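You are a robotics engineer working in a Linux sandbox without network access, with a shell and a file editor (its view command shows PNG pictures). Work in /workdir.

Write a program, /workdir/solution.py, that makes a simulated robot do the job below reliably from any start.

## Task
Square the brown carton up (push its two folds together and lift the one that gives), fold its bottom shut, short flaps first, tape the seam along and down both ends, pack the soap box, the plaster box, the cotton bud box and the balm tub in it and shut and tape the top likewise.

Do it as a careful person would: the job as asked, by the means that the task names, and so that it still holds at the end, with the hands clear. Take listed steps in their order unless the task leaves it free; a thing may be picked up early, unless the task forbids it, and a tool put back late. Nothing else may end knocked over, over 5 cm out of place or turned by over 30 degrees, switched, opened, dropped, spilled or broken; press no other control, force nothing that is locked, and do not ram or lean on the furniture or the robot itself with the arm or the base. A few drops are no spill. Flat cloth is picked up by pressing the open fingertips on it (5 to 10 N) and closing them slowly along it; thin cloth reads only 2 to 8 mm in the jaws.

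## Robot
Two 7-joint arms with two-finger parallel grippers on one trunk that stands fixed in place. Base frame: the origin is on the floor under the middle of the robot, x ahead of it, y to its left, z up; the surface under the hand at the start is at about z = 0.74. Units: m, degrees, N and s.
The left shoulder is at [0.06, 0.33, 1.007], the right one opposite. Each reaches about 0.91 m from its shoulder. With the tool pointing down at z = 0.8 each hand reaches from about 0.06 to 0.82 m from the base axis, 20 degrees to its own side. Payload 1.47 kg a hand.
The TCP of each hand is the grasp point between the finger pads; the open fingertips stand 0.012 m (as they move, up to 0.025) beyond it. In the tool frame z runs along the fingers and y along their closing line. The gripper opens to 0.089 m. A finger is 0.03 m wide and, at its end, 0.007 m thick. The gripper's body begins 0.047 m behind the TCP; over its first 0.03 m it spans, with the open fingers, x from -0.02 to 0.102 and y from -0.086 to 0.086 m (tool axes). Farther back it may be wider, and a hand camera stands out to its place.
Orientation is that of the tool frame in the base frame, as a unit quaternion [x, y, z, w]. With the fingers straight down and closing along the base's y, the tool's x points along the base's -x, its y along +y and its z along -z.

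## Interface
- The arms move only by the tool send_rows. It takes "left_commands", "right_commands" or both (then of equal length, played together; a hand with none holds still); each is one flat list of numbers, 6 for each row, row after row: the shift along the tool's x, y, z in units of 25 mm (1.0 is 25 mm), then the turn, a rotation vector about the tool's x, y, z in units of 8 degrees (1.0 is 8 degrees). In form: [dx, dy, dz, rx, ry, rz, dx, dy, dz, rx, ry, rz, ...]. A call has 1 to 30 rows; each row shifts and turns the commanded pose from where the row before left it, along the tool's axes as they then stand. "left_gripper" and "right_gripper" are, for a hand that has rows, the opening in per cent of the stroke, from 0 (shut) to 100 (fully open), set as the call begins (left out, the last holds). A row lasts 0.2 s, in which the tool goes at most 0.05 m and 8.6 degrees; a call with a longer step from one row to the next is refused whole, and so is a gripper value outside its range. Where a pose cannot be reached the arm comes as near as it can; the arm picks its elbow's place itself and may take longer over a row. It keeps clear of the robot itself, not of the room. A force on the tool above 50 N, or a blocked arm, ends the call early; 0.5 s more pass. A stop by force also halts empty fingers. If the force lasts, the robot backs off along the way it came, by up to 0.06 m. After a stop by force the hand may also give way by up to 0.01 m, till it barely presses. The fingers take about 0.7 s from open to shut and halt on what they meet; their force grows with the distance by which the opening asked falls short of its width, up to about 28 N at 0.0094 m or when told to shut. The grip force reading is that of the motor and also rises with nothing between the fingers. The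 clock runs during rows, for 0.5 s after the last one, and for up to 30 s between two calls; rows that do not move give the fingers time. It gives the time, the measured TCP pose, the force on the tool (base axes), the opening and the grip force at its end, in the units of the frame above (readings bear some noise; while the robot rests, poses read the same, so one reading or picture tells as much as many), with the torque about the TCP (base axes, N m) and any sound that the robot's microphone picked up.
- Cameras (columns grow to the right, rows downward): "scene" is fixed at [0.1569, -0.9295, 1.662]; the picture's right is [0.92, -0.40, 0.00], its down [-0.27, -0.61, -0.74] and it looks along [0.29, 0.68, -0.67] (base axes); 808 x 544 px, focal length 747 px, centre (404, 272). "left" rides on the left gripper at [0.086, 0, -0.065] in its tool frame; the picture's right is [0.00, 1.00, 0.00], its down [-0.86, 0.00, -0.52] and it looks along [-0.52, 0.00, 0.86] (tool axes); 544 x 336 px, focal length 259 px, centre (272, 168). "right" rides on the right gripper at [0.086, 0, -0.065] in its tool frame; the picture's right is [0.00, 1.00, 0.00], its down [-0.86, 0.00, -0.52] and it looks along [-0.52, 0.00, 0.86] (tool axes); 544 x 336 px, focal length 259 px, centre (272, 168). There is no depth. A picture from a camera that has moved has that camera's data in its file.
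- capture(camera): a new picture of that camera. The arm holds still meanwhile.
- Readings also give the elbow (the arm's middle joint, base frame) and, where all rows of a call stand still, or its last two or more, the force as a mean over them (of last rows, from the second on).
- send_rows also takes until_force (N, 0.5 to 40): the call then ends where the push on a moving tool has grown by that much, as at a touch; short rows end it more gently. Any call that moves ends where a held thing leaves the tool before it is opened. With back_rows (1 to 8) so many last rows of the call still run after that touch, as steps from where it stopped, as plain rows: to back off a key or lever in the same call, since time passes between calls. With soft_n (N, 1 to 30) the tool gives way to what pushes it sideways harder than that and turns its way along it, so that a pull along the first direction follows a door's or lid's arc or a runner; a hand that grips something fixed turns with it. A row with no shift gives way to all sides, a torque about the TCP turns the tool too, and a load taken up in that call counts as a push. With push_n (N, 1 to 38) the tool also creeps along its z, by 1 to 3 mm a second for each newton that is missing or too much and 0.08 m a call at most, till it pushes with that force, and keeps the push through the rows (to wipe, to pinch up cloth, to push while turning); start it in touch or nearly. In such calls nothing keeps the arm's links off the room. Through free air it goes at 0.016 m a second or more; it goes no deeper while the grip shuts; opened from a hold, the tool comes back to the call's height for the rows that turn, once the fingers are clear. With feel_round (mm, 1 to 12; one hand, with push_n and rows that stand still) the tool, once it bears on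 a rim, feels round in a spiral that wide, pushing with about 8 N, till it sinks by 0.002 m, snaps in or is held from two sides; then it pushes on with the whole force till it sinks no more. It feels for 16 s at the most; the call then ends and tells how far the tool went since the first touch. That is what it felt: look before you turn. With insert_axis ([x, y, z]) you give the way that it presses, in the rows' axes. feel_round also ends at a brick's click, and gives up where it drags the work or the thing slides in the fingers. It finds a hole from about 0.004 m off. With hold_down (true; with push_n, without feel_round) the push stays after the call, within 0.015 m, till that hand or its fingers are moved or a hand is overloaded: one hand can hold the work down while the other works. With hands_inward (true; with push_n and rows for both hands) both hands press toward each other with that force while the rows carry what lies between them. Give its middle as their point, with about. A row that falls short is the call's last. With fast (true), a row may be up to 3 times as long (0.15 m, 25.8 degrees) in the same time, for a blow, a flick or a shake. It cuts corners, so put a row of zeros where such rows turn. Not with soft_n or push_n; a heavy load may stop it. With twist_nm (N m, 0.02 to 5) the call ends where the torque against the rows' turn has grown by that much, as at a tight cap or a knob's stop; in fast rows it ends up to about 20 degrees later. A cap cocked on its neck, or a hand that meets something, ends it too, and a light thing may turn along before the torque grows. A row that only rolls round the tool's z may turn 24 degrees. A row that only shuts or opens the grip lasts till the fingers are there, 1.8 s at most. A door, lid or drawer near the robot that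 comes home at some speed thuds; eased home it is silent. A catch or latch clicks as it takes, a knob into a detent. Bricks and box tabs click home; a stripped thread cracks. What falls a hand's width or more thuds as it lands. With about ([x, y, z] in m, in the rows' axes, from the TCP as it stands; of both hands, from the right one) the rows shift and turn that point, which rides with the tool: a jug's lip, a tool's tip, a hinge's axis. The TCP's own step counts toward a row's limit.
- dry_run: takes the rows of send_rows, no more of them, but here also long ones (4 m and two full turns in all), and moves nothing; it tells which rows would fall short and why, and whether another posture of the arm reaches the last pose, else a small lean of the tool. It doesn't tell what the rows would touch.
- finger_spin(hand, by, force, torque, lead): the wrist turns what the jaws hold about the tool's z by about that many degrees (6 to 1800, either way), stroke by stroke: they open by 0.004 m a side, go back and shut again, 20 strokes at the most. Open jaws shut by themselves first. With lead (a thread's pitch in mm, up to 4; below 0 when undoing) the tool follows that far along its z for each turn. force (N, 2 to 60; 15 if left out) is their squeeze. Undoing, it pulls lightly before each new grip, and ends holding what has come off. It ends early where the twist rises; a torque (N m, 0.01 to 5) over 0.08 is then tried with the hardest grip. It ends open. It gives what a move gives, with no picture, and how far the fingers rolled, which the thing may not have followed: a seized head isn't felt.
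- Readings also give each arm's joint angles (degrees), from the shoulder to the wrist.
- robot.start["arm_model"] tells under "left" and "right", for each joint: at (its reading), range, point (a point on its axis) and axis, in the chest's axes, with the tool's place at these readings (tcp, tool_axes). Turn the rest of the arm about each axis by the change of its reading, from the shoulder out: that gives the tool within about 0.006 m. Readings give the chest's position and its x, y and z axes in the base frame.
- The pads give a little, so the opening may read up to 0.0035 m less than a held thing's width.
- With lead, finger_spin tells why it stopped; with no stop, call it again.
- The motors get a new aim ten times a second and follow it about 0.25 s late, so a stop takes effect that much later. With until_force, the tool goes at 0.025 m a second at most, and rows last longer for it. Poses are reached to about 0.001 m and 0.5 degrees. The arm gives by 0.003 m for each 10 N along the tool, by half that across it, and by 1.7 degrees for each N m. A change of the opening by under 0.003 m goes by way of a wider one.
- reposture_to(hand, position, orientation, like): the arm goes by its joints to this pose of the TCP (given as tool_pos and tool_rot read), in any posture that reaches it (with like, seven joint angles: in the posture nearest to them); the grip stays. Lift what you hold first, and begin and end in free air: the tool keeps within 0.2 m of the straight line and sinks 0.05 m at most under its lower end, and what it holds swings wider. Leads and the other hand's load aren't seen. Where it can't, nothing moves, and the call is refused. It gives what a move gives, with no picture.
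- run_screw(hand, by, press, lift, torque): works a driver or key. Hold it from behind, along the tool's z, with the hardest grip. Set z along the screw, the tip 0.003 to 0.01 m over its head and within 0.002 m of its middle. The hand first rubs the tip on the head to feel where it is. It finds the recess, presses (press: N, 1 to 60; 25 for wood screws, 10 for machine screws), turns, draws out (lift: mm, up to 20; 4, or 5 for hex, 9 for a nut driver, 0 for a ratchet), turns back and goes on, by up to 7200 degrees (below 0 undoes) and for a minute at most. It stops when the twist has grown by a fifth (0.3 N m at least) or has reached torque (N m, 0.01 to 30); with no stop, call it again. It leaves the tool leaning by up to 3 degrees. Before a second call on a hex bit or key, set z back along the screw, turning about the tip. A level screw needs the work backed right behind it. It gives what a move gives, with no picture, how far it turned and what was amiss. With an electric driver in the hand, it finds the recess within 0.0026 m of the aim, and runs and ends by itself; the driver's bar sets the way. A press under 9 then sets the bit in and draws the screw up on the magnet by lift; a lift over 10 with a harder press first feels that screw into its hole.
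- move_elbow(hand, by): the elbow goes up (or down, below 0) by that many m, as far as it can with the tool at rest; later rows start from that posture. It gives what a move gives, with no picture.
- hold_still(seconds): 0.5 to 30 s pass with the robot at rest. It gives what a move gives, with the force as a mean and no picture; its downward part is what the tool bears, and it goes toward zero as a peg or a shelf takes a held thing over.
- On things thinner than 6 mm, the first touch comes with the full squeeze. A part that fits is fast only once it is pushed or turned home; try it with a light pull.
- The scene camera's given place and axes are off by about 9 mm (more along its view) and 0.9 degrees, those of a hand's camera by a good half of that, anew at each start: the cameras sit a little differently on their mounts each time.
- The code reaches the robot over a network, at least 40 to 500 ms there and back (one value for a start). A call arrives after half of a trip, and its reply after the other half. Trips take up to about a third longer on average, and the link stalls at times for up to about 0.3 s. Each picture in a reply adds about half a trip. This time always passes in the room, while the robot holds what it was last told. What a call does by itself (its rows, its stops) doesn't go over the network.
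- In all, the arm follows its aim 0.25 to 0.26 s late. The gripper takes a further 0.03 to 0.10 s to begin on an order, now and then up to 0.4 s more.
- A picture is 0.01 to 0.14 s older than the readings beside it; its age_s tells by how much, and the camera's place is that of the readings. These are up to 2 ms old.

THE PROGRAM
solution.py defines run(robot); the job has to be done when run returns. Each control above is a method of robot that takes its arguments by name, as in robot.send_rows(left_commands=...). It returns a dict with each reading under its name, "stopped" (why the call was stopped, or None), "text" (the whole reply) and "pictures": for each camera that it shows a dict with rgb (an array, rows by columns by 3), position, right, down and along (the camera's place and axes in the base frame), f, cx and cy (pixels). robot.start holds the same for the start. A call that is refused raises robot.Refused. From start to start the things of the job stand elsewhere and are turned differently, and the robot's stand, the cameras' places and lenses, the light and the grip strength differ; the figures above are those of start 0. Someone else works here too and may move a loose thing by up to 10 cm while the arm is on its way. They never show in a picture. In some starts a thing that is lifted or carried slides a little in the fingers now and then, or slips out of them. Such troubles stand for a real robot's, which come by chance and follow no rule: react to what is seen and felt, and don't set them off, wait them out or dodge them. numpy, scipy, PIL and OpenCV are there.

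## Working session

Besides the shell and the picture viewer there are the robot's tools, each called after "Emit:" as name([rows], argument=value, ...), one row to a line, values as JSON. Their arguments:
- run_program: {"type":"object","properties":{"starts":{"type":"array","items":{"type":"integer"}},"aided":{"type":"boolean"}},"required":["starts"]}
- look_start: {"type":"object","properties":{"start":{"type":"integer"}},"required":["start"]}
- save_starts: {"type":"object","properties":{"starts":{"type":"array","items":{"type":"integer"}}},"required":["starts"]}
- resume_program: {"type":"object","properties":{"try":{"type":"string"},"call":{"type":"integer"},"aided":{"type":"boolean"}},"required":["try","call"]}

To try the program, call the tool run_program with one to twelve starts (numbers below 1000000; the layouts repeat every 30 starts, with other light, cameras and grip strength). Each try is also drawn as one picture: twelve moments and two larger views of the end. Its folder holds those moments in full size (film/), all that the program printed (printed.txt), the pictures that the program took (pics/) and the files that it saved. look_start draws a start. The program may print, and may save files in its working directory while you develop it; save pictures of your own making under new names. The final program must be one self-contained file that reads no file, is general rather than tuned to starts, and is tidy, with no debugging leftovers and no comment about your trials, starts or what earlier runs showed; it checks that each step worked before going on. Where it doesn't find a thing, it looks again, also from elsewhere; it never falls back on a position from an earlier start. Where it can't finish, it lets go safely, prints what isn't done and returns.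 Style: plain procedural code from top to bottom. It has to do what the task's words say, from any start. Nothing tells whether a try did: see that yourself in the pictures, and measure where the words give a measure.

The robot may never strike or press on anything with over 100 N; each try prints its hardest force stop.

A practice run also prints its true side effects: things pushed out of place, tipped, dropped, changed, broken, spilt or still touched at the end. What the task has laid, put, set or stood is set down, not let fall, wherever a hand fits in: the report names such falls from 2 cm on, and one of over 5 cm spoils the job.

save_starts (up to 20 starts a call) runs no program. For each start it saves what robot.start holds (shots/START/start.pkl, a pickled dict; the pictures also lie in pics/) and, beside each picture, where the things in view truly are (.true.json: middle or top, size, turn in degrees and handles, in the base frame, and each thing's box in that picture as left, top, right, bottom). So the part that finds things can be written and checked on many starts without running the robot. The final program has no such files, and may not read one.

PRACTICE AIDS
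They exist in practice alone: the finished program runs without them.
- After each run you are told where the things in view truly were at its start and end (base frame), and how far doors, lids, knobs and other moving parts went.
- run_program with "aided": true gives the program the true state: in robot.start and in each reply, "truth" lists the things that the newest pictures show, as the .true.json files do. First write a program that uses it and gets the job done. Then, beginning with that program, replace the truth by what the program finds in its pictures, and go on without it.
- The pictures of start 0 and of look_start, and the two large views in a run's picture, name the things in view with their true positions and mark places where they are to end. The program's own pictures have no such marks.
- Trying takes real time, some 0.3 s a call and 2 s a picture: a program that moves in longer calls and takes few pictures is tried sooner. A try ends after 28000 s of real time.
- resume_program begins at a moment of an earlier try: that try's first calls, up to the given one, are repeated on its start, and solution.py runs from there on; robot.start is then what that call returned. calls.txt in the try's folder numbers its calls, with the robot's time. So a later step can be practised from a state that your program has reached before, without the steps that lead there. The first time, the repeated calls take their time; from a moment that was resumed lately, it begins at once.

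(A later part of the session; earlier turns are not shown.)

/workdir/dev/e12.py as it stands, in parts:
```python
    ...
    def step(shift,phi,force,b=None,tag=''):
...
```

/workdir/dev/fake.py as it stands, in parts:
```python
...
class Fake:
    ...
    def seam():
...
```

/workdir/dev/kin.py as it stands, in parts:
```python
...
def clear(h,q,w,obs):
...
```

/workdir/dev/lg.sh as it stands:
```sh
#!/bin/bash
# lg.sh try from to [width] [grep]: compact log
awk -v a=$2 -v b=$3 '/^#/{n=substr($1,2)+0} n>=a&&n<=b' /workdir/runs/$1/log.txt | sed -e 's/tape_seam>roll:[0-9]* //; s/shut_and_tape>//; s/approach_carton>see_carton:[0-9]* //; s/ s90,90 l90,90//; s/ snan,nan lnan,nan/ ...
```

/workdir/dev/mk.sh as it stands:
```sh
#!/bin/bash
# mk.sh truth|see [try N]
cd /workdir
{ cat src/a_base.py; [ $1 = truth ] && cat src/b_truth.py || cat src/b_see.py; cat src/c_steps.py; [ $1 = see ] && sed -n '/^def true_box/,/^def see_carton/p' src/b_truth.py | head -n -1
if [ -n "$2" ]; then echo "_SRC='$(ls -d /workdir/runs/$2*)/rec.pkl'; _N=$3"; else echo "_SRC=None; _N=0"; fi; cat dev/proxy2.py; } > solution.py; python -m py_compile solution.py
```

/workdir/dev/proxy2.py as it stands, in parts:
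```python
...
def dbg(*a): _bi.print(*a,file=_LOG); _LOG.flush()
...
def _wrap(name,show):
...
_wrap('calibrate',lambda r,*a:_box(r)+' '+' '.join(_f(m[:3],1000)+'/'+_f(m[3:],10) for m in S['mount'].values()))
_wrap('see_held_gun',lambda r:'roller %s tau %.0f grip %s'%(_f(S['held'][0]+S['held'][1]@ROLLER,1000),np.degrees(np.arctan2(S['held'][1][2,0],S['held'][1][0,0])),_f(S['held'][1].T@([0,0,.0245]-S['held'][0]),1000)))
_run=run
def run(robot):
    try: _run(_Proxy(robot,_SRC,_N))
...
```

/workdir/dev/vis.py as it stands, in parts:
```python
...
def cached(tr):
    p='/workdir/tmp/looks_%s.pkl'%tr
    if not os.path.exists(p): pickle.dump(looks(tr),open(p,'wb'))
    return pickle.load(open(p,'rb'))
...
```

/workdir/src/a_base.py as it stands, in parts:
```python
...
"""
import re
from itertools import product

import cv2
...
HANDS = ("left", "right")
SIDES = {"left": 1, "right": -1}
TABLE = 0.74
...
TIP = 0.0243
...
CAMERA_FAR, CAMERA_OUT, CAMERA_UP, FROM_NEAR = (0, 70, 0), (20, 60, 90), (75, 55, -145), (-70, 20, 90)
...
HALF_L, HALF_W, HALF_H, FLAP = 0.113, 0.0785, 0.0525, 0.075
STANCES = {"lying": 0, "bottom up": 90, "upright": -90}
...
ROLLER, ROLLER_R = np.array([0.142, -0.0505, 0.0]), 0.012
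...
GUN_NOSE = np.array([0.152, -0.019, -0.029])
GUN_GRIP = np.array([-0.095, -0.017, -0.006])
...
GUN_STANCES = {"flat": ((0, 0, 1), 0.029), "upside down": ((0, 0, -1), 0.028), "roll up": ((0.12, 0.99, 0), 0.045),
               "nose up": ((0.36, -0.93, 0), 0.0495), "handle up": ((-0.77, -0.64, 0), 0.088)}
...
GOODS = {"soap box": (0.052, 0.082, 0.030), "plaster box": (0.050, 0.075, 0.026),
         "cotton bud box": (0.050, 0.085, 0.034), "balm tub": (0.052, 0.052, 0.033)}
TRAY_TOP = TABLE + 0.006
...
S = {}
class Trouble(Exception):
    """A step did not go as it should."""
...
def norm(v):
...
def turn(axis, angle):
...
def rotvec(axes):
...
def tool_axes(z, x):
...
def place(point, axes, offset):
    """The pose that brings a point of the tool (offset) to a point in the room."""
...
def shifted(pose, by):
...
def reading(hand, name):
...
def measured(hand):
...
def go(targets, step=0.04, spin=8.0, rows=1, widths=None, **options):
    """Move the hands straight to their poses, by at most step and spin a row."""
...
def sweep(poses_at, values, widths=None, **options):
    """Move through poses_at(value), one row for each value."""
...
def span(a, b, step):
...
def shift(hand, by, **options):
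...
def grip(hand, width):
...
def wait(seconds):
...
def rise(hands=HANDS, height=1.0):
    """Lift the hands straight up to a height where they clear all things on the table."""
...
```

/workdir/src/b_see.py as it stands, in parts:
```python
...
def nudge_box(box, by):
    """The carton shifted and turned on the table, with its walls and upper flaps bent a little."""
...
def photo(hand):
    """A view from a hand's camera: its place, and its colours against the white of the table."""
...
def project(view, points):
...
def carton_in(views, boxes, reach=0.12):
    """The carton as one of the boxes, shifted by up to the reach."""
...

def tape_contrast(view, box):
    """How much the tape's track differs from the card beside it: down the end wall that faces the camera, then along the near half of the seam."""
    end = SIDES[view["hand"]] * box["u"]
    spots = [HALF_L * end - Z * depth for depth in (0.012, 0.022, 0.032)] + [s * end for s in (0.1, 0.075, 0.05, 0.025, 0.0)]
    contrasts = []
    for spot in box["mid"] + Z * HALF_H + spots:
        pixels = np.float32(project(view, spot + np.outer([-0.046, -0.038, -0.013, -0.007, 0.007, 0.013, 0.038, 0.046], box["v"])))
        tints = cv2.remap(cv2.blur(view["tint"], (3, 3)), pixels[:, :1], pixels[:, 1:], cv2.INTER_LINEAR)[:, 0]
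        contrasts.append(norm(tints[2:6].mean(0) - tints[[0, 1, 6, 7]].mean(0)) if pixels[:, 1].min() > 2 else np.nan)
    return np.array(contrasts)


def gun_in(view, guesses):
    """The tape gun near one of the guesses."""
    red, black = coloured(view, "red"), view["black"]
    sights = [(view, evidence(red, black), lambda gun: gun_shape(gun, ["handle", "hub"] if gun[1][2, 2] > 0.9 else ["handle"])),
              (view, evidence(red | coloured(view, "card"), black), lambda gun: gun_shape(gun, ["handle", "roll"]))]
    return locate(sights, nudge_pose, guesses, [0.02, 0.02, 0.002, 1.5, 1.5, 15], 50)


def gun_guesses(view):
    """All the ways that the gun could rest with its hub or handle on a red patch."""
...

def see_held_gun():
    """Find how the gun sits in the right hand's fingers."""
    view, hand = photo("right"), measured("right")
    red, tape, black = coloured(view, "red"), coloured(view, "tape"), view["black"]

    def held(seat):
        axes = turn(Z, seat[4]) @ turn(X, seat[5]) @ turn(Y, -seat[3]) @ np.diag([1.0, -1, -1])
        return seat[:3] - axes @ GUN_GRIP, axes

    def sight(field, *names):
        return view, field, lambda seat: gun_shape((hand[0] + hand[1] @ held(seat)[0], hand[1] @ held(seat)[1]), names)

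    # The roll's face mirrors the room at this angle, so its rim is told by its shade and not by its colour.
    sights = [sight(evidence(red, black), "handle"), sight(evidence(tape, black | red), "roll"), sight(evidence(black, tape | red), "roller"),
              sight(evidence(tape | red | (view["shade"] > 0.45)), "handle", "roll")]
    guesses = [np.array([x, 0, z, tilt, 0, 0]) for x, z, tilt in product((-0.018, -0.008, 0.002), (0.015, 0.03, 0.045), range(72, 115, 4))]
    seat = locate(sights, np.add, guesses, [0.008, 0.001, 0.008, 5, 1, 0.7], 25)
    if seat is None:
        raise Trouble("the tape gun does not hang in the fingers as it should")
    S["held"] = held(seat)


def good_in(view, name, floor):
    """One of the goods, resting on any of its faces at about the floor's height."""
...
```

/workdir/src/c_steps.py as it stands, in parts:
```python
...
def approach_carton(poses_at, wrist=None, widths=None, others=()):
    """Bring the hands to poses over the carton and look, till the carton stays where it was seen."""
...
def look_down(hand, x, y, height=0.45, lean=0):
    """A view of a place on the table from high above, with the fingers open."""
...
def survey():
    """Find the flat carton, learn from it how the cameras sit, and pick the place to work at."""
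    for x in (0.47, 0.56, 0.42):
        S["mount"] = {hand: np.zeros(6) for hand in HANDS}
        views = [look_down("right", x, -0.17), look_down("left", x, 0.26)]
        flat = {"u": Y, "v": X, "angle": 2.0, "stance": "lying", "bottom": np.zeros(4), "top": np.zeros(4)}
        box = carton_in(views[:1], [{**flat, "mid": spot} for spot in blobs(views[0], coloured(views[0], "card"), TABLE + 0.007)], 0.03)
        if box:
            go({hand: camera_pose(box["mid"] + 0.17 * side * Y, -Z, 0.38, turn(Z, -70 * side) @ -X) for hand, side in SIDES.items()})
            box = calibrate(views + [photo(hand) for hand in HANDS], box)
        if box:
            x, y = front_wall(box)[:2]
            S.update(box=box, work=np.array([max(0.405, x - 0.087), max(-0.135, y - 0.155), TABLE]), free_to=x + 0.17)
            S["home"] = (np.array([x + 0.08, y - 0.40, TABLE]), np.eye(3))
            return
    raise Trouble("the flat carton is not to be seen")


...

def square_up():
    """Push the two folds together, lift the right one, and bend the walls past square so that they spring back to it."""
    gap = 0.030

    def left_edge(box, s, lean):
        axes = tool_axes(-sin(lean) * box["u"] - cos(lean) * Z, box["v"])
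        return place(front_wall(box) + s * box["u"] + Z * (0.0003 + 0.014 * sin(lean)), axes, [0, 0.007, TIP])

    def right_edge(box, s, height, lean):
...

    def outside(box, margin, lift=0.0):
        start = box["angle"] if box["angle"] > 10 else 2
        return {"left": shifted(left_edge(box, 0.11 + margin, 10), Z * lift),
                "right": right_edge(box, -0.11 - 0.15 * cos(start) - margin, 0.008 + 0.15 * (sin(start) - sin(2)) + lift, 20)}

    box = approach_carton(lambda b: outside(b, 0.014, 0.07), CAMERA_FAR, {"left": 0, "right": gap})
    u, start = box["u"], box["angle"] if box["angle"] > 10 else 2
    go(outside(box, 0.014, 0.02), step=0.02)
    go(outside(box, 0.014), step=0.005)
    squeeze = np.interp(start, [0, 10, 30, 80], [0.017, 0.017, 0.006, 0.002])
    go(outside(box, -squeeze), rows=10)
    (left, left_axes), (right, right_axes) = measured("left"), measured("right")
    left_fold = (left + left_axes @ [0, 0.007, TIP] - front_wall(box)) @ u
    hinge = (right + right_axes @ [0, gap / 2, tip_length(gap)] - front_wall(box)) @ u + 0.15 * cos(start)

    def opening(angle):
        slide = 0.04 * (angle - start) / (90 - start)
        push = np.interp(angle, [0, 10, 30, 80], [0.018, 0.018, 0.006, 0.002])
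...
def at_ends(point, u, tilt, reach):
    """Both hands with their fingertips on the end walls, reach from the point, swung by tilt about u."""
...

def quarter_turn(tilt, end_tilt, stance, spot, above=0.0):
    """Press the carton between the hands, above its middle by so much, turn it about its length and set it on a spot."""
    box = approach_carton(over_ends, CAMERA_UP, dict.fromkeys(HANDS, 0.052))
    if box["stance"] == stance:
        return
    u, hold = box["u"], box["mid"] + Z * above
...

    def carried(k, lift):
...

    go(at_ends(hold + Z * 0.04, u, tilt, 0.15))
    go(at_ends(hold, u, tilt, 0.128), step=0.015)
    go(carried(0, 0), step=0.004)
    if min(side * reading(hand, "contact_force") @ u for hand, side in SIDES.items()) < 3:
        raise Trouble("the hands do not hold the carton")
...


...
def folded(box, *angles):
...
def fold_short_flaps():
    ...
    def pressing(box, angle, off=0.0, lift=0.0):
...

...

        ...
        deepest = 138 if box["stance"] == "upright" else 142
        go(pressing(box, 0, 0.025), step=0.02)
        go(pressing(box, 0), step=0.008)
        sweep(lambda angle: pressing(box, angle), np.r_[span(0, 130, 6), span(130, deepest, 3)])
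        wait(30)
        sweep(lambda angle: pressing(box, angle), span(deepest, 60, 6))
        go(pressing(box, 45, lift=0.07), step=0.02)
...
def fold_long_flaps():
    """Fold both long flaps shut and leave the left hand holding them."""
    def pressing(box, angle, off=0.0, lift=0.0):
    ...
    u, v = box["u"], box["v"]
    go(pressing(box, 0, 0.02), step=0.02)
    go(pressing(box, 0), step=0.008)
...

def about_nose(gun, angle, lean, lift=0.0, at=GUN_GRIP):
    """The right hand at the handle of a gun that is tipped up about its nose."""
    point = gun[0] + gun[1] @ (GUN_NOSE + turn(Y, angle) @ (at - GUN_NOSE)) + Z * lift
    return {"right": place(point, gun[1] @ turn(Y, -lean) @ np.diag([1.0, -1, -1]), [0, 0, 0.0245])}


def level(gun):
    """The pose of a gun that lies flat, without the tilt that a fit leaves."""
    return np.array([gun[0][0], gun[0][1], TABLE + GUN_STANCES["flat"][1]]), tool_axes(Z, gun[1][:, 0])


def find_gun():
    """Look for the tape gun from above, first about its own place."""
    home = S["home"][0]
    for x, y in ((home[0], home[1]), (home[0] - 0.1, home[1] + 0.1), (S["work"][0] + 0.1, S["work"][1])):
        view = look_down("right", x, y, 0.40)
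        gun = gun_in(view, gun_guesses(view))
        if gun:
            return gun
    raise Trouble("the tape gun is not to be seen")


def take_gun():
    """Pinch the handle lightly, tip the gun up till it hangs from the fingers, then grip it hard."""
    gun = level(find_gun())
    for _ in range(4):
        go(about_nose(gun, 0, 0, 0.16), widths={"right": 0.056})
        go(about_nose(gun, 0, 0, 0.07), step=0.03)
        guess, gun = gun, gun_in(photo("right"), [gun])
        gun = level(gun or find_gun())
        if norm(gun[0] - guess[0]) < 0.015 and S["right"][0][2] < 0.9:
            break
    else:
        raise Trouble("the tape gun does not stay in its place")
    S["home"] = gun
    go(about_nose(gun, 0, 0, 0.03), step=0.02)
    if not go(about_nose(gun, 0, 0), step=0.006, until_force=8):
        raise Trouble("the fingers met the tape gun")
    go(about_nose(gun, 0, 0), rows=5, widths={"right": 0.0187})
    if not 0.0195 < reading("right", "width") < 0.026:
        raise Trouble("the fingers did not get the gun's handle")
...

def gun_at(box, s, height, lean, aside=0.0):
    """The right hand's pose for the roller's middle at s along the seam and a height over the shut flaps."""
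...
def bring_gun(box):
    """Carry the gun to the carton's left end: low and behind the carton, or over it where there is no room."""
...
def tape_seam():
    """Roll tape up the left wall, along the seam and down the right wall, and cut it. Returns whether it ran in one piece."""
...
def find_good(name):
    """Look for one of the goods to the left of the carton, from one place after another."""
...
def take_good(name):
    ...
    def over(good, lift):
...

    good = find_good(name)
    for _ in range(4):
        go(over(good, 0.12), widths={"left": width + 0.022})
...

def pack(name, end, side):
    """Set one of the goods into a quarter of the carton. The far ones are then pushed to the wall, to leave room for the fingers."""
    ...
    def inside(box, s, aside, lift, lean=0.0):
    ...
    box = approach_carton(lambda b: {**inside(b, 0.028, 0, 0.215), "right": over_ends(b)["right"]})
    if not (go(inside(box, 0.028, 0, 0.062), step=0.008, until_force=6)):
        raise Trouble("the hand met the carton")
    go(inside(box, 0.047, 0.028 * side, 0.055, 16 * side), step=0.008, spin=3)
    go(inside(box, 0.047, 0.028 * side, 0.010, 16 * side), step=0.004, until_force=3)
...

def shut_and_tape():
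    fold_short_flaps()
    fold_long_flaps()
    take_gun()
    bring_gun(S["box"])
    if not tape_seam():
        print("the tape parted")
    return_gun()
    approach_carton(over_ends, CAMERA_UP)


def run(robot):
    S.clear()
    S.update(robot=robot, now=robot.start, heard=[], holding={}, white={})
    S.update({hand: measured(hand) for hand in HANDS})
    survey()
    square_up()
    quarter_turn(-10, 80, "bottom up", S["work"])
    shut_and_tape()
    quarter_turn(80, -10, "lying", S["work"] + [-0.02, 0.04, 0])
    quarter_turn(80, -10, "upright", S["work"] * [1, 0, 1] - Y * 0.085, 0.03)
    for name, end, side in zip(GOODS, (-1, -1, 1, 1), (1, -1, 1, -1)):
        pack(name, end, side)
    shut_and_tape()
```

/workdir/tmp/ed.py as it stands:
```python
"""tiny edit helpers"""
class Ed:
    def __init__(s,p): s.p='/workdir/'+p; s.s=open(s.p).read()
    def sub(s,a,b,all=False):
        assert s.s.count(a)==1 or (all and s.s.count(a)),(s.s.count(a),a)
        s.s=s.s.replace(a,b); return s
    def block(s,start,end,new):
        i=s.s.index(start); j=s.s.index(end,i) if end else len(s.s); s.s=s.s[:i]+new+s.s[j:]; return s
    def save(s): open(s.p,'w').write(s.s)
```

```bash
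cd /workdir; python - <<'E'
import sys; sys.path.insert(0,'/workdir/tmp')
from ed import Ed
e=Ed('src/b_see.py')
e.block('def tape_contrast','def gun_in','''def taped(view, box):
    """Whether the tape's track differs from the card beside it, down the end wall that faces the camera and along the near half of the seam."""
    end = SIDES[view["hand"]] * box["u"]
    spots = [(HALF_L * end - Z * depth, 0.055) for depth in (0.012, 0.022, 0.032)] + [(s * end, 0.035) for s in (0.1, 0.075, 0.05, 0.025)]
    across, tint = np.outer([-0.013, -0.007, 0.007, 0.013, -0.046, -0.038, 0.038, 0.046], box["v"]), cv2.blur(view["tint"], (3, 3))
    S['q']=[]
    for spot, least in spots:
        pixels = np.float32(project(view, box["mid"] + Z * HALF_H + spot + across))
        tints = cv2.remap(tint, pixels[:, :1], pixels[:, 1:], cv2.INTER_LINEAR, borderMode=cv2.BORDER_REPLICATE)[:, 0]
        S['q'].append(round(100*norm(tints[:4].mean(0) - tints[4:].mean(0))))
        if norm(tints[:4].mean(0) - tints[4:].mean(0)) < least:
            return False
    return True


''')
e.sub('''    """Find how the gun sits in the right hand's fingers."""''','''    """Find how the gun sits in the right hand's fingers. Returns whether it was seen."""''')
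e.sub('''    def held(seat):
        axes = turn(Z, seat[4]) @ turn(X, seat[5]) @ turn(Y, -seat[3]) @ np.diag([1.0, -1, -1])
        return seat[:3] - axes @ GUN_GRIP, axes

''','')
e.sub('''def see_held_gun():''','''def held(seat):
    """The gun's pose in tool axes, for the place of its grip and three angles."""
    axes = turn(Z, seat[4]) @ turn(X, seat[5]) @ turn(Y, -seat[3]) @ np.diag([1.0, -1, -1])
    return seat[:3] - axes @ GUN_GRIP, axes


def see_held_gun():''')
e.sub('''    if seat is None:
        raise Trouble("the tape gun does not hang in the fingers as it should")
    S["held"] = held(seat)
''','''    if seat is not None:
        S["held"] = held(seat)
    return seat is not None
''')
e.save()

e=Ed('src/a_base.py')
e.s=e.s.rstrip()+'''


def touch(targets, force=8, **options):
    """Move where nothing should be in the way, and stop where something is."""
    if not go(targets, until_force=force, **options):
        raise Trouble("a hand met something on its way")


def drag(hand, spot, by, facing):
    """Put the shut fingertips on a thing's top and slide it along the table."""
    pose = place(spot, tool_axes(-Z, facing), [0, 0, TIP])
    go({hand: shifted(pose, Z * max(0.06, S[hand][0][2] - pose[0][2]))}, rows=4, widths={hand: 0})
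    touch({hand: shifted(pose, Z * 0.015)})
    if not go({hand: shifted(pose, -Z * 0.012)}, step=0.003, until_force=4):
        shift(hand, -Z * 0.003, rows=2)
        shift(hand, by, step=0.005)
    shift(hand, Z * 0.07, step=0.02)


'''
e.save()

e=Ed('src/c_steps.py')
e.sub('''    go(outside(box, 0.014, 0.02), step=0.02)
    go(outside(box, 0.014), step=0.005)
''','''    touch(outside(box, 0.014, 0.004))
    go(outside(box, 0.014), rows=2)
''')
e.sub('''    (left, left_axes), (right''','''    if start < 10 and not pressed_together(u, 5):
        raise Trouble("the fingertips did not get the folds")
    (left, left_axes), (right''')
e.sub('''def square_up():''','''def pressed_together(u, least):
    return min(side * reading(hand, "contact_force") @ u for hand, side in SIDES.items()) > least


def square_up():''')
e.sub('''    go(at_ends(hold + Z * 0.04, u, tilt, 0.15))
    go(at_ends(hold, u, tilt, 0.128), step=0.015)
    go(carried(0, 0), step=0.004)
    if min(side * reading(hand, "contact_force") @ u for hand, side in SIDES.items()) < 3:''','''    touch(at_ends(hold + Z * 0.04, u, tilt, 0.15))
    touch(at_ends(hold, u, tilt, 0.128))
    go(carried(0, 0), step=0.004)
    if not pressed_together(u, 3):''')
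e.sub('''        go(pressing(box, 0, 0.025), step=0.02)''','''        touch(pressing(box, 0, 0.025))''')
e.sub('''    go(pressing(box, 0, 0.02), step=0.02)''','''    touch(pressing(box, 0, 0.02))''')
e.sub('''        wait(30)
''','''        if min(reading(hand, "contact_force")[2] for hand in HANDS) < 0.3:
            raise Trouble("the fingers are not on the short flaps")
        wait(30)
''') if False else None

e.block('def about_nose','def gun_at','''def about_nose(gun, angle, lean, lift=0.0, at=GUN_GRIP):
    """The right hand at the handle of a gun that lay on either face and is tipped up about its nose."""
    face = np.sign(gun[1][2, 2])
    axes, mirror = gun[1] * [1, face, face], [1, face, 1]
    point = gun[0] + axes @ (GUN_NOSE * mirror + turn(Y, angle) @ ((at - GUN_NOSE) * mirror)) + Z * lift
    return {"right": place(point, axes @ turn(Y, -lean) @ np.diag([face, -face, -1]), [0, 0, 0.0245])}


def level(gun):
    """The pose of a gun that lies on a face, without the tilt that a fit leaves."""
    return np.array([gun[0][0], gun[0][1], TABLE + GUN_STANCES["flat"][1]]), tool_axes(Z * gun[1][2, 2], gun[1][:, 0])


def find_gun():
    """Look for the tape gun from above: where it was last, then all round the carton."""
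    x, y = S["work"][:2]
    for spot in (S["gun at"], S["home"][0], (x + 0.15, y - 0.15), (x + 0.15, y + 0.15), (x - 0.05, y + 0.2), (x - 0.05, y - 0.25)):
        view = look_down("right", min(spot[0], 0.7), spot[1], 0.42)
        gun = gun_in(view, gun_guesses(view))
        if gun:
            S["gun at"] = gun[0]
            return gun
    raise Trouble("the tape gun is not to be seen")


def lift_gun(gun):
    """Pinch the handle lightly, tip the gun up till it hangs from the fingers, then grip it hard. Returns where it lay."""
    for _ in range(3):
        go(about_nose(gun, 0, 0, 0.2), widths={"right": 0.056})
        touch(about_nose(gun, 0, 0, 0.07))
        guess, gun = gun, gun_in(photo("right"), [gun])
        if gun is None:
            raise Trouble("the tape gun is no longer where it was")
        gun = level(gun)
        if norm(gun[0] - guess[0]) < 0.015:
            break
    touch(about_nose(gun, 0, 0, 0.04))
    touch(about_nose(gun, 0, 0), 6)
    go(about_nose(gun, 0, 0), rows=5, widths={"right": 0.0187})
    if not 0.0195 < reading("right", "width") < 0.026:
        grip("right", 0.056)
        raise Trouble("the fingers did not get the gun's handle")
    S["holding"]["right"], S["held"] = 0.012, held([0, 0, 0.028, 90 + 7 * gun[1][2, 2], 0, 0])
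    sweep(lambda angle: about_nose(gun, angle, 0.52 * angle), span(0, 65, 2.5))
    grip("right", 0)
    go(about_nose(gun, 65, 0.52 * 65, 0.04), step=0.01)
    wait(1.0)
    S["weight"], S["closed"] = reading("right", "contact_force")[2], reading("right", "width")
    return gun


def take_gun():
    gun = find_gun()
    if gun[1][2, 2] < 0.9:
        raise Trouble("the tape gun does not lie flat")
    S["home"] = level(gun)
    S["home"] = lift_gun(S["home"])
    if not see_held_gun():
        raise Trouble("the tape gun does not hang in the fingers as it should")


def return_gun():
    """Stand the gun on its nose where it lay, and lay it down with a light grip."""
    def laying(angle, lift=0.0):
        origin, axes = S["held"]
        lean = np.degrees(np.arctan2(axes[2, 0], axes[0, 0])) - 60
        # The nose slides ahead by about a centimetre as the gun goes down.
        gun = shifted(S["home"], -0.011 * S["home"][1][:, 0])
        return about_nose(gun, angle, lean * angle / 60, lift, axes.T @ ([0, 0, 0.0245] - origin))

    go(laying(60, 0.06), step=0.02, spin=5)
    see_held_gun()
    go(laying(60, 0.025), step=0.02, spin=3)
    go(laying(60, -0.006), step=0.005, until_force=3)
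    sweep(laying, span(60, 3, 2.5), {"right": 0.0187})
    go(laying(0, -0.004), step=0.003, until_force=4)
    del S["holding"]["right"]
    grip("right", 0.056)
    shift("right", Z * 0.07, step=0.02)
    gun = gun_in(photo("right"), [S["home"]])
    rise(["right"])
    if gun is None or not at_home(gun):
        raise Trouble("the tape gun is not back in its place")
    S["gun at"], S["gun astray"] = gun[0], False


def at_home(gun):
    return norm(gun[0] - S["home"][0]) < 0.03 and norm(rotvec(gun[1] @ S["home"][1].T)) < np.radians(18)


def fetch_gun():
    """Bring a tape gun that fell back to its place."""
    for _ in range(8):
        gun = find_gun()
        if at_home(gun):
            S["gun astray"] = False
            return
        raise Trouble("to do")


''')
e.sub('''    see_held_gun()
    go(gun_at(box, -0.15, -0.06, 86), rows=3)''','''    if not see_held_gun():
        raise Trouble("the tape gun does not hang in the fingers as it should")
    go(gun_at(box, -0.15, -0.06, 86), rows=3)''')
e.sub('''            S["home"] = (np.array([x + 0.08, y - 0.40, TABLE]), np.eye(3))
''','''            S["home"] = (np.array([x + 0.08, y - 0.40, TABLE]), np.eye(3))
            S["gun at"] = S["home"][0]
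''')
e.sub('''    S["home"] = lift_gun(S["home"])
''','''    S["home"] = lift_gun(S["home"])
''')
e.sub('''    S["holding"]["right"], S["held"] = 0.012,''','''    S["gun astray"] = True
    S["holding"]["right"], S["held"] = 0.012,''')

e.block('''    good = find_good(name)
    for _ in range(4):''','def pack(','''    good, blocked = find_good(name), None
    for _ in range(8):
        go(over(good, 0.12), widths={"left": width + 0.022})
        go(over(good, 0.07), step=0.03)
        guess, good = good, good_in(photo("left"), name, TRAY_TOP)
        if good is None or norm((good[0] - guess[0])[:2]) > 0.015:
            good, blocked = good or find_good(name), None
        elif blocked is not None:
            drag("left", good[0] + Z * GOODS[name][2] / 2, -0.02 * blocked, S["left"][1][:, 0])
            blocked = None
        elif go(over(good, 0.04), until_force=6) and go(over(good, 0), until_force=6):
            break
        else:
            # A finger stands on something. If the good has not moved, it has to be drawn away from that side.
            shift("left", -Z * 0.002, rows=3)
            closing = S["left"][1][:, 1]
            blocked = closing * np.sign(np.cross(Z, reading("left", "moment")) @ closing)
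            shift("left", Z * 0.03, step=0.01)
    else:
        raise Trouble("the fingers find no room beside the " + name)
    grip("left", width - 0.008)
    if abs(reading("left", "width") - width) > 0.0045:
        grip("left", width + 0.022)
        raise Trouble("the fingers did not get the " + name)
    S["holding"]["left"], S["taken at"] = width - 0.006, S["left"]
    go(over(good, 0.08), step=0.02)


''')
e.sub('''    if not (go(inside(box, 0.028, 0, 0.062), step=0.008, until_force=6)):
        raise Trouble("the hand met the carton")
''','''    touch({"left": inside(box, 0.028, 0, 0.062)["left"]}, 6)
''')
e.sub('''touch({"left": inside(box, 0.028, 0, 0.062)["left"]}, 6)''','''touch(inside(box, 0.028, 0, 0.062), 6)''')
e.block('def shut_and_tape():',None,'''def shut_and_tape():
    fold_long_flaps()
    take_gun()
    bring_gun(S["box"])
    whole = tape_seam()
    return_gun()
    box = approach_carton(over_ends, CAMERA_UP)
    if not whole or not all(taped(view, box) for view in S["views"]):
        raise Trouble("the tape does not run in one piece from end wall to end wall")


def let_go():
    """Draw the hands back, put down what they hold, and lift them clear."""
    S.update({hand: measured(hand) for hand in HANDS})
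    for hand in HANDS:
        if S[hand][0][2] < 1.0 or hand in S["holding"]:
            shift(hand, -0.035 * (Z * -1 if hand in S["holding"] else S[hand][1][:, 2]), step=0.01)
    rise(["left"])
    if "left" in S["holding"]:
        go({"left": shifted(S["taken at"], Z * 0.22)}, step=0.03, spin=6)
        go({"left": shifted(S["taken at"], Z * 0.05)}, step=0.03)
        go({"left": S["taken at"]}, until_force=4)
        grip("left", S["holding"].pop("left") + 0.02)
        rise(["left"])
    if "right" in S["holding"]:
        go({"left": (S["left"][0] * [1, 0, 1] + Y * 0.25, S["left"][1])})
        roller = S["right"][0] + S["right"][1] @ (S["held"][0] + S["held"][1] @ ROLLER) - S["box"]["mid"]
        if -roller @ S["box"]["u"] < 0.2:
            for s in (-roller @ S["box"]["u"], 0.22):
                go(gun_at(S["box"], s, 0.035, 50, max(0.05, roller @ S["box"]["v"])), step=0.02, spin=4)
        return_gun()
    rise()


def find_carton():
    """Look for the carton from above, in any stance and with its flaps at any fold that a broken-off step may leave."""
    box = S["box"]
    others = [{"angle": angle} for angle in (2.0, 35.0, 65.0, 90.0) if box["stance"] == "lying"]
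    others += [{"stance": stance} for stance in STANCES if box["angle"] > 70]
    others += [folded(box, short, short, long, long) for short, long in ((0, 0), (85, 0), (85, 45), (90, 90))]
    for ahead in (0, 0.1, -0.08):
        views = [look_down(hand, box["mid"][0] + ahead, box["mid"][1] + 0.2 * SIDES[hand]) for hand in ("left", "right")]
        found = carton_in(views, [nudge_box({**box, **other}, np.zeros(8)) for other in [{}] + others])
        if found:
            S["box"] = found
            return
    raise Trouble("the carton is not to be seen")


def attempt(step, *arguments):
    """Do a step. Where it goes wrong, put things in order and do it again. Returns whether it was done."""
    for tries in range(5):
        try:
            if tries:
                let_go()
                if "box" in S:
                    find_carton()
                if S["gun astray"]:
                    fetch_gun()
            step(*arguments)
            return True
        except (Trouble, S["robot"].Refused) as trouble:
            print("Trouble:", trouble)
    return False


def run(robot):
    S.clear()
    S.update({"robot": robot, "now": robot.start, "heard": [], "holding": {}, "white": {}, "gun astray": False})
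    S.update({hand: measured(hand) for hand in HANDS})
    steps = [("find the carton", survey), ("square the carton", square_up),
             ("stand it bottom up", quarter_turn, -10, "bottom up", (0, 0)),
             ("fold the bottom's short flaps", fold_short_flaps), ("shut and tape the bottom", shut_and_tape),
             ("lay it on its side", quarter_turn, 80, "lying", (-0.02, 0.04)), ("stand it upright", quarter_turn, 80, "upright", None, 0.03),
             *[("pack the " + name, pack, name, end, side) for name, end, side in zip(GOODS, (-1, -1, 1, 1), (1, -1, 1, -1))],
             ("fold the top's short flaps", fold_short_flaps), ("shut and tape the top", shut_and_tape)]
    while steps and attempt(*steps[0][1:]):
        steps.pop(0)
    if steps:
        print("Not done:", ", ".join(step[0] for step in steps))
        with suppress(Trouble, robot.Refused):
            let_go()
''')
e.sub('''def quarter_turn(tilt, end_tilt, stance, spot, above=0.0):
    """Press the carton between the hands, above its middle by so much, turn it about its length and set it on a spot."""
''','''def quarter_turn(tilt, end_tilt, stance):
    """Press the carton between the hands, turn it about its length and set it down at the place of work."""
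    x, y = S["work"][:2]
    spot = np.array({"bottom up": (x, y, TABLE), "lying": (x - 0.02, y + 0.04, TABLE), "upright": (x, -0.085, TABLE)}[stance])
    above = 0.03 if stance == "upright" else 0.0
''')
e.sub('''quarter_turn, -10, "bottom up", (0, 0))''','''quarter_turn, -10, 80, "bottom up")''')
e.sub('''quarter_turn, 80, "lying", (-0.02, 0.04))''','''quarter_turn, 80, -10, "lying")''')
e.sub('''quarter_turn, 80, "upright", None, 0.03)''','''quarter_turn, 80, -10, "upright")''')
e.sub('''shift(hand, -0.035 * (Z * -1 if hand in S["holding"] else S[hand][1][:, 2]), step=0.01)''','''shift(hand, 0.035 * (Z if hand in S["holding"] else -S[hand][1][:, 2]), step=0.01)''')
e.save()
e=Ed('src/a_base.py'); e.sub("import re\n","import re\nfrom contextlib import suppress\n").save()
e=Ed('dev/proxy2.py')
e.sub("_run=run\n","""_wrap('taped',lambda r,*a:r)
def print(*a): _bi.print('#%s'%globals().get('CALL'),*a); dbg('   !!',*a)
_run=run
""")
e.sub("lambda r:'roller","lambda r:str(r)+' roller")
e.save()
E
bash dev/mk.sh see 051_start82 224
```

```text
(no output)
```

Emit:
resume_program(try="051_start82", call=224, aided=true)

```text
start 82: the program ran to its end; ended at 1006 s after 369 calls; force stops 0; side effects: none; picture: runs/052_start82/film.png
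truly, at the start (base frame, m): brown carton middle [0.571, 0.045, 0.742], turned -90.0 degrees; soap box middle [0.524, 0.355, 0.761], turned -90.0 degrees; brown carton inside top [0.526, 0.045, 0.818], turned -90.0 degrees; plaster box middle [0.524, 0.265, 0.759], turned -90.0 degrees; cotton bud box middle [0.646, 0.355, 0.763], turned -90.0 degrees; balm tub middle [0.646, 0.265, 0.762], turned -90.0 degrees; brown carton back bottom flap middle [0.482, -0.105, 0.751], turned to 0.0 degrees (shut 90.0, open 0.0); brown carton right bottom flap middle [0.486, -0.14, 0.744], turned to -0.0 degrees (shut 90.0, open 0.0); brown carton back wall middle [0.571, -0.105, 0.751], turned to 178.0 degrees (shut 90.0, open 0.0); brown carton front bottom flap middle [0.482, 0.045, 0.742], turned to 0.0 degrees (shut 90.0, open 0.0); brown carton right wall middle [0.571, -0.14, 0.744], turned to 2.0 degrees (shut 90.0, open 0.0); brown carton left bottom flap middle [0.486, 0.08, 0.748], turned to 0.0 degrees (shut 90.0, open 0.0); brown carton left wall middle [0.571, 0.08, 0.748], turned to 2.0 degrees (shut 90.0, open 0.0); brown carton back top flap middle [0.66, -0.105, 0.751], turned to 0.0 degrees (shut 90.0, open 0.0); brown carton right top flap middle [0.656, -0.14, 0.744], turned to -0.0 degrees (shut 90.0, open 0.0); goods board middle [0.586, 0.31, 0.744], turned -90.0 degrees
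truly, at the end (base frame, m): brown carton middle [0.561, -0.085, 0.792], turned -91.0 degrees; soap box middle [0.519, 0.332, 0.761], turned -90.0 degrees; brown carton inside top [0.484, -0.084, 0.748], turned -91.0 degrees; plaster box middle [0.525, 0.267, 0.759], turned -90.0 degrees; cotton bud box middle [0.647, 0.356, 0.763], turned -90.0 degrees; balm tub middle [0.647, 0.266, 0.762], turned -90.0 degrees; brown carton right top flap middle [0.482, -0.197, 0.877], turned to 0.0 degrees (shut 90.0, open 0.0); goods board middle [0.587, 0.311, 0.744], turned -90.0 degrees; brown carton back top flap middle [0.408, -0.085, 0.881], turned to 1.4 degrees (shut 90.0, open 0.0); brown carton front top flap middle [0.561, -0.085, 0.881], turned to 0.3 degrees (shut 90.0, open 0.0); brown carton right wall middle [0.482, -0.197, 0.792], turned to 88.8 degrees (shut 90.0, open 0.0); brown carton left top flap middle [0.486, 0.027, 0.877], turned to -0.0 degrees (shut 90.0, open 0.0); brown carton back wall middle [0.407, -0.085, 0.792], turned to 91.2 degrees (shut 90.0, open 0.0); brown carton right bottom flap middle [0.482, -0.159, 0.746], turned to 89.9 degrees (shut 90.0, open 0.0); brown carton left wall middle [0.486, 0.027, 0.792], turned to 88.8 degrees (shut 90.0, open 0.0); brown carton back bottom flap middle [0.446, -0.086, 0.742], turned to 90.2 degrees (shut 90.0, open 0.0)
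truly, parts that move: brown carton back bottom flap turns from 90 (shut) to 0 (open) degrees: 0 at the start, 0 to 90.3 on the way, 90.2 at the end; brown carton right bottom flap turns from 90 (shut) to 0 (open) degrees: -0 at the start, -0 to 142.8 on the way, 89.9 at the end; brown carton back wall turns from 90 (shut) to 0 (open) degrees: 178 at the start, 45 to 178 on the way, 91.2 at the end; brown carton front bottom flap turns from 90 (shut) to 0 (open) degrees: 0 at the start, 0 to 90.3 on the way, 90.3 at the end; brown carton right wall turns from 90 (shut) to 0 (open) degrees: 2 at the start, 2 to 135 on the way, 88.8 at the end; brown carton left bottom flap turns from 90 (shut) to 0 (open) degrees: 0 at the start, 0 to 142 on the way, 89.9 at the end; brown carton left wall turns from 90 (shut) to 0 (open) degrees: 2 at the start, 2 to 135 on the way, 88.8 at the end; brown carton back top flap turns from 90 (shut) to 0 (open) degrees: 0 at the start, 0 to 3.4 on the way, 1.4 at the end
REPLAY MISMATCH at call 20 send_rows send_rows
REPLAY MISMATCH at call 21 send_rows send_rows
REPLAY MISMATCH at call 51 send_rows send_rows
#287 Trouble: the fingers find no room beside the soap box
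#366 Trouble: the fingers find no room beside the soap box
#441 Trouble: the fingers find no room beside the soap box
#516 Trouble: the fingers find no room beside the soap box
#591 Trouble: the fingers find no room beside the soap box
#591 Not done: pack the soap box, pack the plaster box, pack the cotton bud box, pack the balm tub, fold the top's short flaps, shut and tape the top
calls 593
```

```bash
cd /workdir; bash dev/lg.sh 052_start82 229 300 170 | sed -E 's/ B\[[^]]*\] y[-0-9]* W[0-9]* (bo|up)( s[^ ]* l[^ ]*)?//'
```

```text
#229 find_good>look_down:613 PIC left =good_i [522,359,761] y90 up0,0,10 q31
#230 pack>take_good:1076 t490 L[524,360,897] F[-1,0,0] w74
#231 pack>take_good:1077 t491 L[523,359,846] F[0,0,0] w74
#232 pack>take_good:1078 PIC left =good_i [525,357,762] y90 up0,0,10 q87
#233 pack>take_good:1084 t493 L[526,356,816] F[0,0,0] w74 soa[518,326,761] y-90 t0
#234 pack>take_good:1084 t495 L[526,357,793] F[0,0,2] w74 STOP row 2 (left hand): the force on the tool changed by as much
#235 pack>take_good:1088 t497 L[526,356,793] F[-2,0,3] w74
#236 pack>take_good:1091 t498 L[524,357,821] F[1,0,0] w74
#237 pack>take_good:1076 t499 L[524,356,897] F[0,0,0] w74
#238 pack>take_good:1077 t500 L[525,357,847] F[1,0,0] w74
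#239 pack>take_good:1078 PIC left =good_i [519,327,762] y90 up0,0,10 q79
#240 pack>take_good:1076 t502 L[519,327,897] F[0,0,0] w74
#241 pack>take_good:1077 t502 L[520,327,848] F[1,0,0] w74
#242 pack>take_good:1078 PIC left =good_i [519,327,762] y90 up0,0,10 q69
#243 pack>take_good:1084 t505 L[519,327,817] F[0,0,1] w74
#244 pack>take_good:1084 t507 L[519,327,790] F[-1,0,2] w74 STOP row 2 (left hand): the force on the tool changed by as much
#245 pack>take_good:1088 t508 L[519,326,789] F[-1,0,3] w74
#246 pack>take_good:1091 t510 L[519,326,816] F[0,0,0] w74
#247 pack>take_good:1076 t511 L[520,328,897] F[0,0,0] w74
#248 pack>take_good:1077 t512 L[520,326,847] F[0,0,0] w74
#249 pack>take_good:1078 PIC left =good_i [520,327,763] y90 up0,0,10 q67
#250 take_good>drag:287 t514 L[520,327,861] F[-1,0,0] w0
#251 drag>touch:280 t516 L[519,327,816] F[-1,1,1] w0
#252 take_good>drag:289 t518 L[519,327,800] F[0,0,-1] w0 STOP row 8 (left hand): the force on the tool changed by as much
#253 take_good>drag:290 t519 L[519,327,800] F[-1,1,6] w0
#254 take_good>drag:291 t521 L[519,344,801] F[-3,-5,10] w0
#255 take_good>drag:292 t522 L[518,346,866] F[1,-1,1] w0
#256 pack>take_good:1076 t524 L[518,325,894] F[0,0,0] w74
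#257 pack>take_good:1077 t525 L[520,325,844] F[0,0,0] w74
#258 pack>take_good:1078 PIC left =good_i [519,328,762] y90 up0,0,10 q69
#259 pack>take_good:1084 t527 L[520,328,814] F[0,0,0] w74
#260 pack>take_good:1084 t529 L[520,327,789] F[-1,0,2] w74 STOP row 2 (left hand): the force on the tool changed by as much
#261 pack>take_good:1088 t530 L[520,327,789] F[0,1,1] w74
#262 pack>take_good:1091 t532 L[519,326,820] F[0,1,-1] w74
#263 pack>take_good:1076 t533 L[519,326,900] F[0,1,0] w74
#264 pack>take_good:1077 t534 L[520,327,849] F[0,0,0] w74
#265 pack>take_good:1078 PIC left =good_i [520,328,762] y90 up0,0,10 q62
#266 take_good>drag:287 t536 L[519,327,863] F[1,0,0] w0
#267 drag>touch:280 t538 L[519,328,818] F[1,1,0] w0
#268 take_good>drag:289 t540 L[520,327,800] F[0,0,0] w0 STOP row 9 (left hand): the force on the tool changed by as much
#269 take_good>drag:290 t541 L[520,327,800] F[-3,-1,6] w0
#270 take_good>drag:291 t543 L[520,346,801] F[-2,-4,8] w0
#271 take_good>drag:292 t544 L[520,347,867] F[0,0,0] w0
#272 pack>take_good:1076 t545 L[517,328,897] F[0,1,0] w74
#273 pack>take_good:1077 t546 L[519,327,847] F[0,0,0] w74
#274 pack>take_good:1078 PIC left =good_i [520,328,762] y90 up0,0,10 q60
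#275 pack>take_good:1084 t549 L[519,328,818] F[0,-1,0] w74
#276 pack>take_good:1084 t551 L[519,328,789] F[0,0,2] w74 STOP row 2 (left hand): the force on the tool changed by as much
#277 pack>take_good:1088 t552 L[519,327,788] F[-1,-1,5] w75
#278 pack>take_good:1091 t554 L[519,328,816] F[0,0,0] w74
#279 pack>take_good:1076 t555 L[520,329,898] F[0,0,-1] w74
#280 pack>take_good:1077 t556 L[521,330,847] F[1,1,0] w74
#281 pack>take_good:1078 PIC left =good_i [519,328,763] y90 up0,0,10 q73
#282 take_good>drag:287 t558 L[520,329,862] F[0,0,0] w0
#283 drag>touch:280 t560 L[520,329,817] F[-1,-1,0] w0
#284 take_good>drag:289 t562 L[520,329,800] F[0,0,1] w0 STOP row 8 (left hand): the force on the tool changed by as much
#285 take_good>drag:290 t564 L[520,329,800] F[-3,0,7] w0
#286 take_good>drag:291 t565 L[521,347,801] F[-3,-5,10] w0 soa[518,328,763] y-90 t6
#287 take_good>drag:292 t567 L[520,349,867] F[0,0,0] w0 !! Trouble: the fingers find no room beside the soap box
#288 let_go:1151 t568 L[520,349,901] F[0,0,0] w0
#289 let_go:1151 t570 R[485,-338,991] F[-1,0,0] w60
#290 let_go>rise:275 t571 L[520,349,1000] F[0,0,0] w0
#291 let_go>rise:275 t572 R[486,-338,1000] F[0,0,0] w60
#292 look_down>swing:263 t574 L[442,114,1090] F[0,0,0] w0 q35,-27,2,132,-22,51,47
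#293 look_down>grip:250 t576 L[442,114,1090] F[0,-1,0] w89
#294 find_carton>look_down:613 PIC left
#295 look_down>swing:263 t578 R[455,-319,1004] F[0,0,0] w60 q2,-11,-17,126,29,76,-83
#296 look_down>swing:263 t580 R[445,-310,1032] F[-1,0,0] w60 q6,-27,-9,135,11,62,-35
#297 look_down>swing:263 t582 R[443,-286,1090] F[0,0,0] w60 q9,-42,0,144,-7,47,12
#298 look_down>grip:250 t584 R[443,-286,1090] F[1,0,0] w89
#299 find_carton>look_down:613 PIC right =carton f-1,-1,0,1 q282
#300 look_down>swing:263 t590 L[625,285,1057] F[0,0,0] w89 q16,7,-12,98,0,62,4
```

```bash
cd /workdir; python - <<'E'
import sys; sys.path.insert(0,'/workdir/tmp')
from ed import Ed
e=Ed('src/a_base.py'); e.block('def drag(',None,''); e.save()
e=Ed('src/c_steps.py')
e.block('''    good, blocked = find_good(name), None''','''    grip("left", width - 0.008)''','''    good = find_good(name)
    for _ in range(7):
        go(over(good, 0.12), widths={"left": width + 0.022})
        go(over(good, 0.07), step=0.03)
        guess, good = good, good_in(photo("left"), name, TRAY_TOP)
        if good is None or norm((good[0] - guess[0])[:2]) > 0.015:
            good = good or find_good(name)
        elif go(over(good, 0.04), until_force=6) and go(over(good, 0), until_force=6):
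            break
        else:
            # A finger stands on a neighbour: slide it into the gap, and widen the gap to both sides.
            shift("left", -Z * 0.003, rows=3)
            closing = S["left"][1][:, 1]
            side = closing * np.sign(np.cross(Z, reading("left", "moment")) @ closing)
            shift("left", -0.024 * side, step=0.003)
            shift("left", 0.024 * side, step=0.003)
            shift("left", Z * 0.03, step=0.01)
    else:
        raise Trouble("the fingers find no room beside the " + name)
''')
e.save()
E
bash dev/mk.sh see 051_start82 224
```

```text
(no output)
```

Emit:
resume_program(try="051_start82", call=224, aided=true)

```text
start 82: the program ran to its end; ended at 1056 s after 298 calls; force stops 0; side effects: none; picture: runs/053_start82/film.png
truly, at the start (base frame, m): brown carton middle [0.571, 0.045, 0.742], turned -90.0 degrees; soap box middle [0.524, 0.355, 0.761], turned -90.0 degrees; brown carton inside top [0.526, 0.045, 0.818], turned -90.0 degrees; plaster box middle [0.524, 0.265, 0.759], turned -90.0 degrees; cotton bud box middle [0.646, 0.355, 0.763], turned -90.0 degrees; balm tub middle [0.646, 0.265, 0.762], turned -90.0 degrees; brown carton back bottom flap middle [0.482, -0.105, 0.751], turned to 0.0 degrees (shut 90.0, open 0.0); brown carton right bottom flap middle [0.486, -0.14, 0.744], turned to -0.0 degrees (shut 90.0, open 0.0); brown carton back wall middle [0.571, -0.105, 0.751], turned to 178.0 degrees (shut 90.0, open 0.0); brown carton front bottom flap middle [0.482, 0.045, 0.742], turned to 0.0 degrees (shut 90.0, open 0.0); brown carton right wall middle [0.571, -0.14, 0.744], turned to 2.0 degrees (shut 90.0, open 0.0); brown carton left bottom flap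 middle [0.486, 0.08, 0.748], turned to 0.0 degrees (shut 90.0, open 0.0); brown carton left wall middle [0.571, 0.08, 0.748], turned to 2.0 degrees (shut 90.0, open 0.0); brown carton back top flap middle [0.66, -0.105, 0.751], turned to 0.0 degrees (shut 90.0, open 0.0); brown carton right top flap middle [0.656, -0.14, 0.744], turned to -0.0 degrees (shut 90.0, open 0.0); goods board middle [0.586, 0.31, 0.744], turned -90.0 degrees
truly, at the end (base frame, m): brown carton middle [0.568, -0.098, 0.792], turned -95.0 degrees; brown carton right top flap middle [0.485, -0.164, 0.839], turned to 90.0 degrees (shut 90.0, open 0.0); brown carton left top flap middle [0.499, -0.017, 0.839], turned to 90.0 degrees (shut 90.0, open 0.0); brown carton right wall middle [0.481, -0.202, 0.792], turned to 89.9 degrees (shut 90.0, open 0.0); brown carton left wall middle [0.502, 0.021, 0.792], turned to 89.9 degrees (shut 90.0, open 0.0); brown carton back top flap middle [0.453, -0.087, 0.843], turned to 90.3 degrees (shut 90.0, open 0.0); brown carton front top flap middle [0.53, -0.094, 0.843], turned to 90.3 degrees (shut 90.0, open 0.0); goods board middle [0.586, 0.31, 0.744], turned -90.0 degrees; brown carton back wall middle [0.415, -0.084, 0.792], turned to 90.1 degrees (shut 90.0, open 0.0); red tape gun middle [0.705, -0.352, 0.769], turned 6.0 degrees; leaflet middle [0.852, -0.021, 0.873], turned -89.0 degrees
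truly, parts that move: brown carton back bottom flap turns from 90 (shut) to 0 (open) degrees: 0 at the start, 0 to 90.2 on the way, 90 at the end; brown carton right bottom flap turns from 90 (shut) to 0 (open) degrees: -0 at the start, -0 to 89.9 on the way, 89.7 at the end; brown carton back wall turns from 90 (shut) to 0 (open) degrees: 178 at the start, 90.1 to 178 on the way, 90.1 at the end; brown carton front bottom flap turns from 90 (shut) to 0 (open) degrees: 0 at the start, 0 to 90.3 on the way, 90 at the end; brown carton right wall turns from 90 (shut) to 0 (open) degrees: 2 at the start, 2 to 89.9 on the way, 89.9 at the end; brown carton left bottom flap turns from 90 (shut) to 0 (open) degrees: 0 at the start, 0 to 89.9 on the way, 89.7 at the end; brown carton left wall turns from 90 (shut) to 0 (open) degrees: 2 at the start, 2 to 89.9 on the way, 89.9 at the end; brown carton back top flap turns from 90 (shut) to 0 (open) degrees: 0 at the start, -3.9 to 90.3 on the way, 90.3 at the end
REPLAY MISMATCH at call 20 send_rows send_rows
REPLAY MISMATCH at call 21 send_rows send_rows
REPLAY MISMATCH at call 51 send_rows send_rows
#263 Trouble: a hand met something on its way
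calls 522
```

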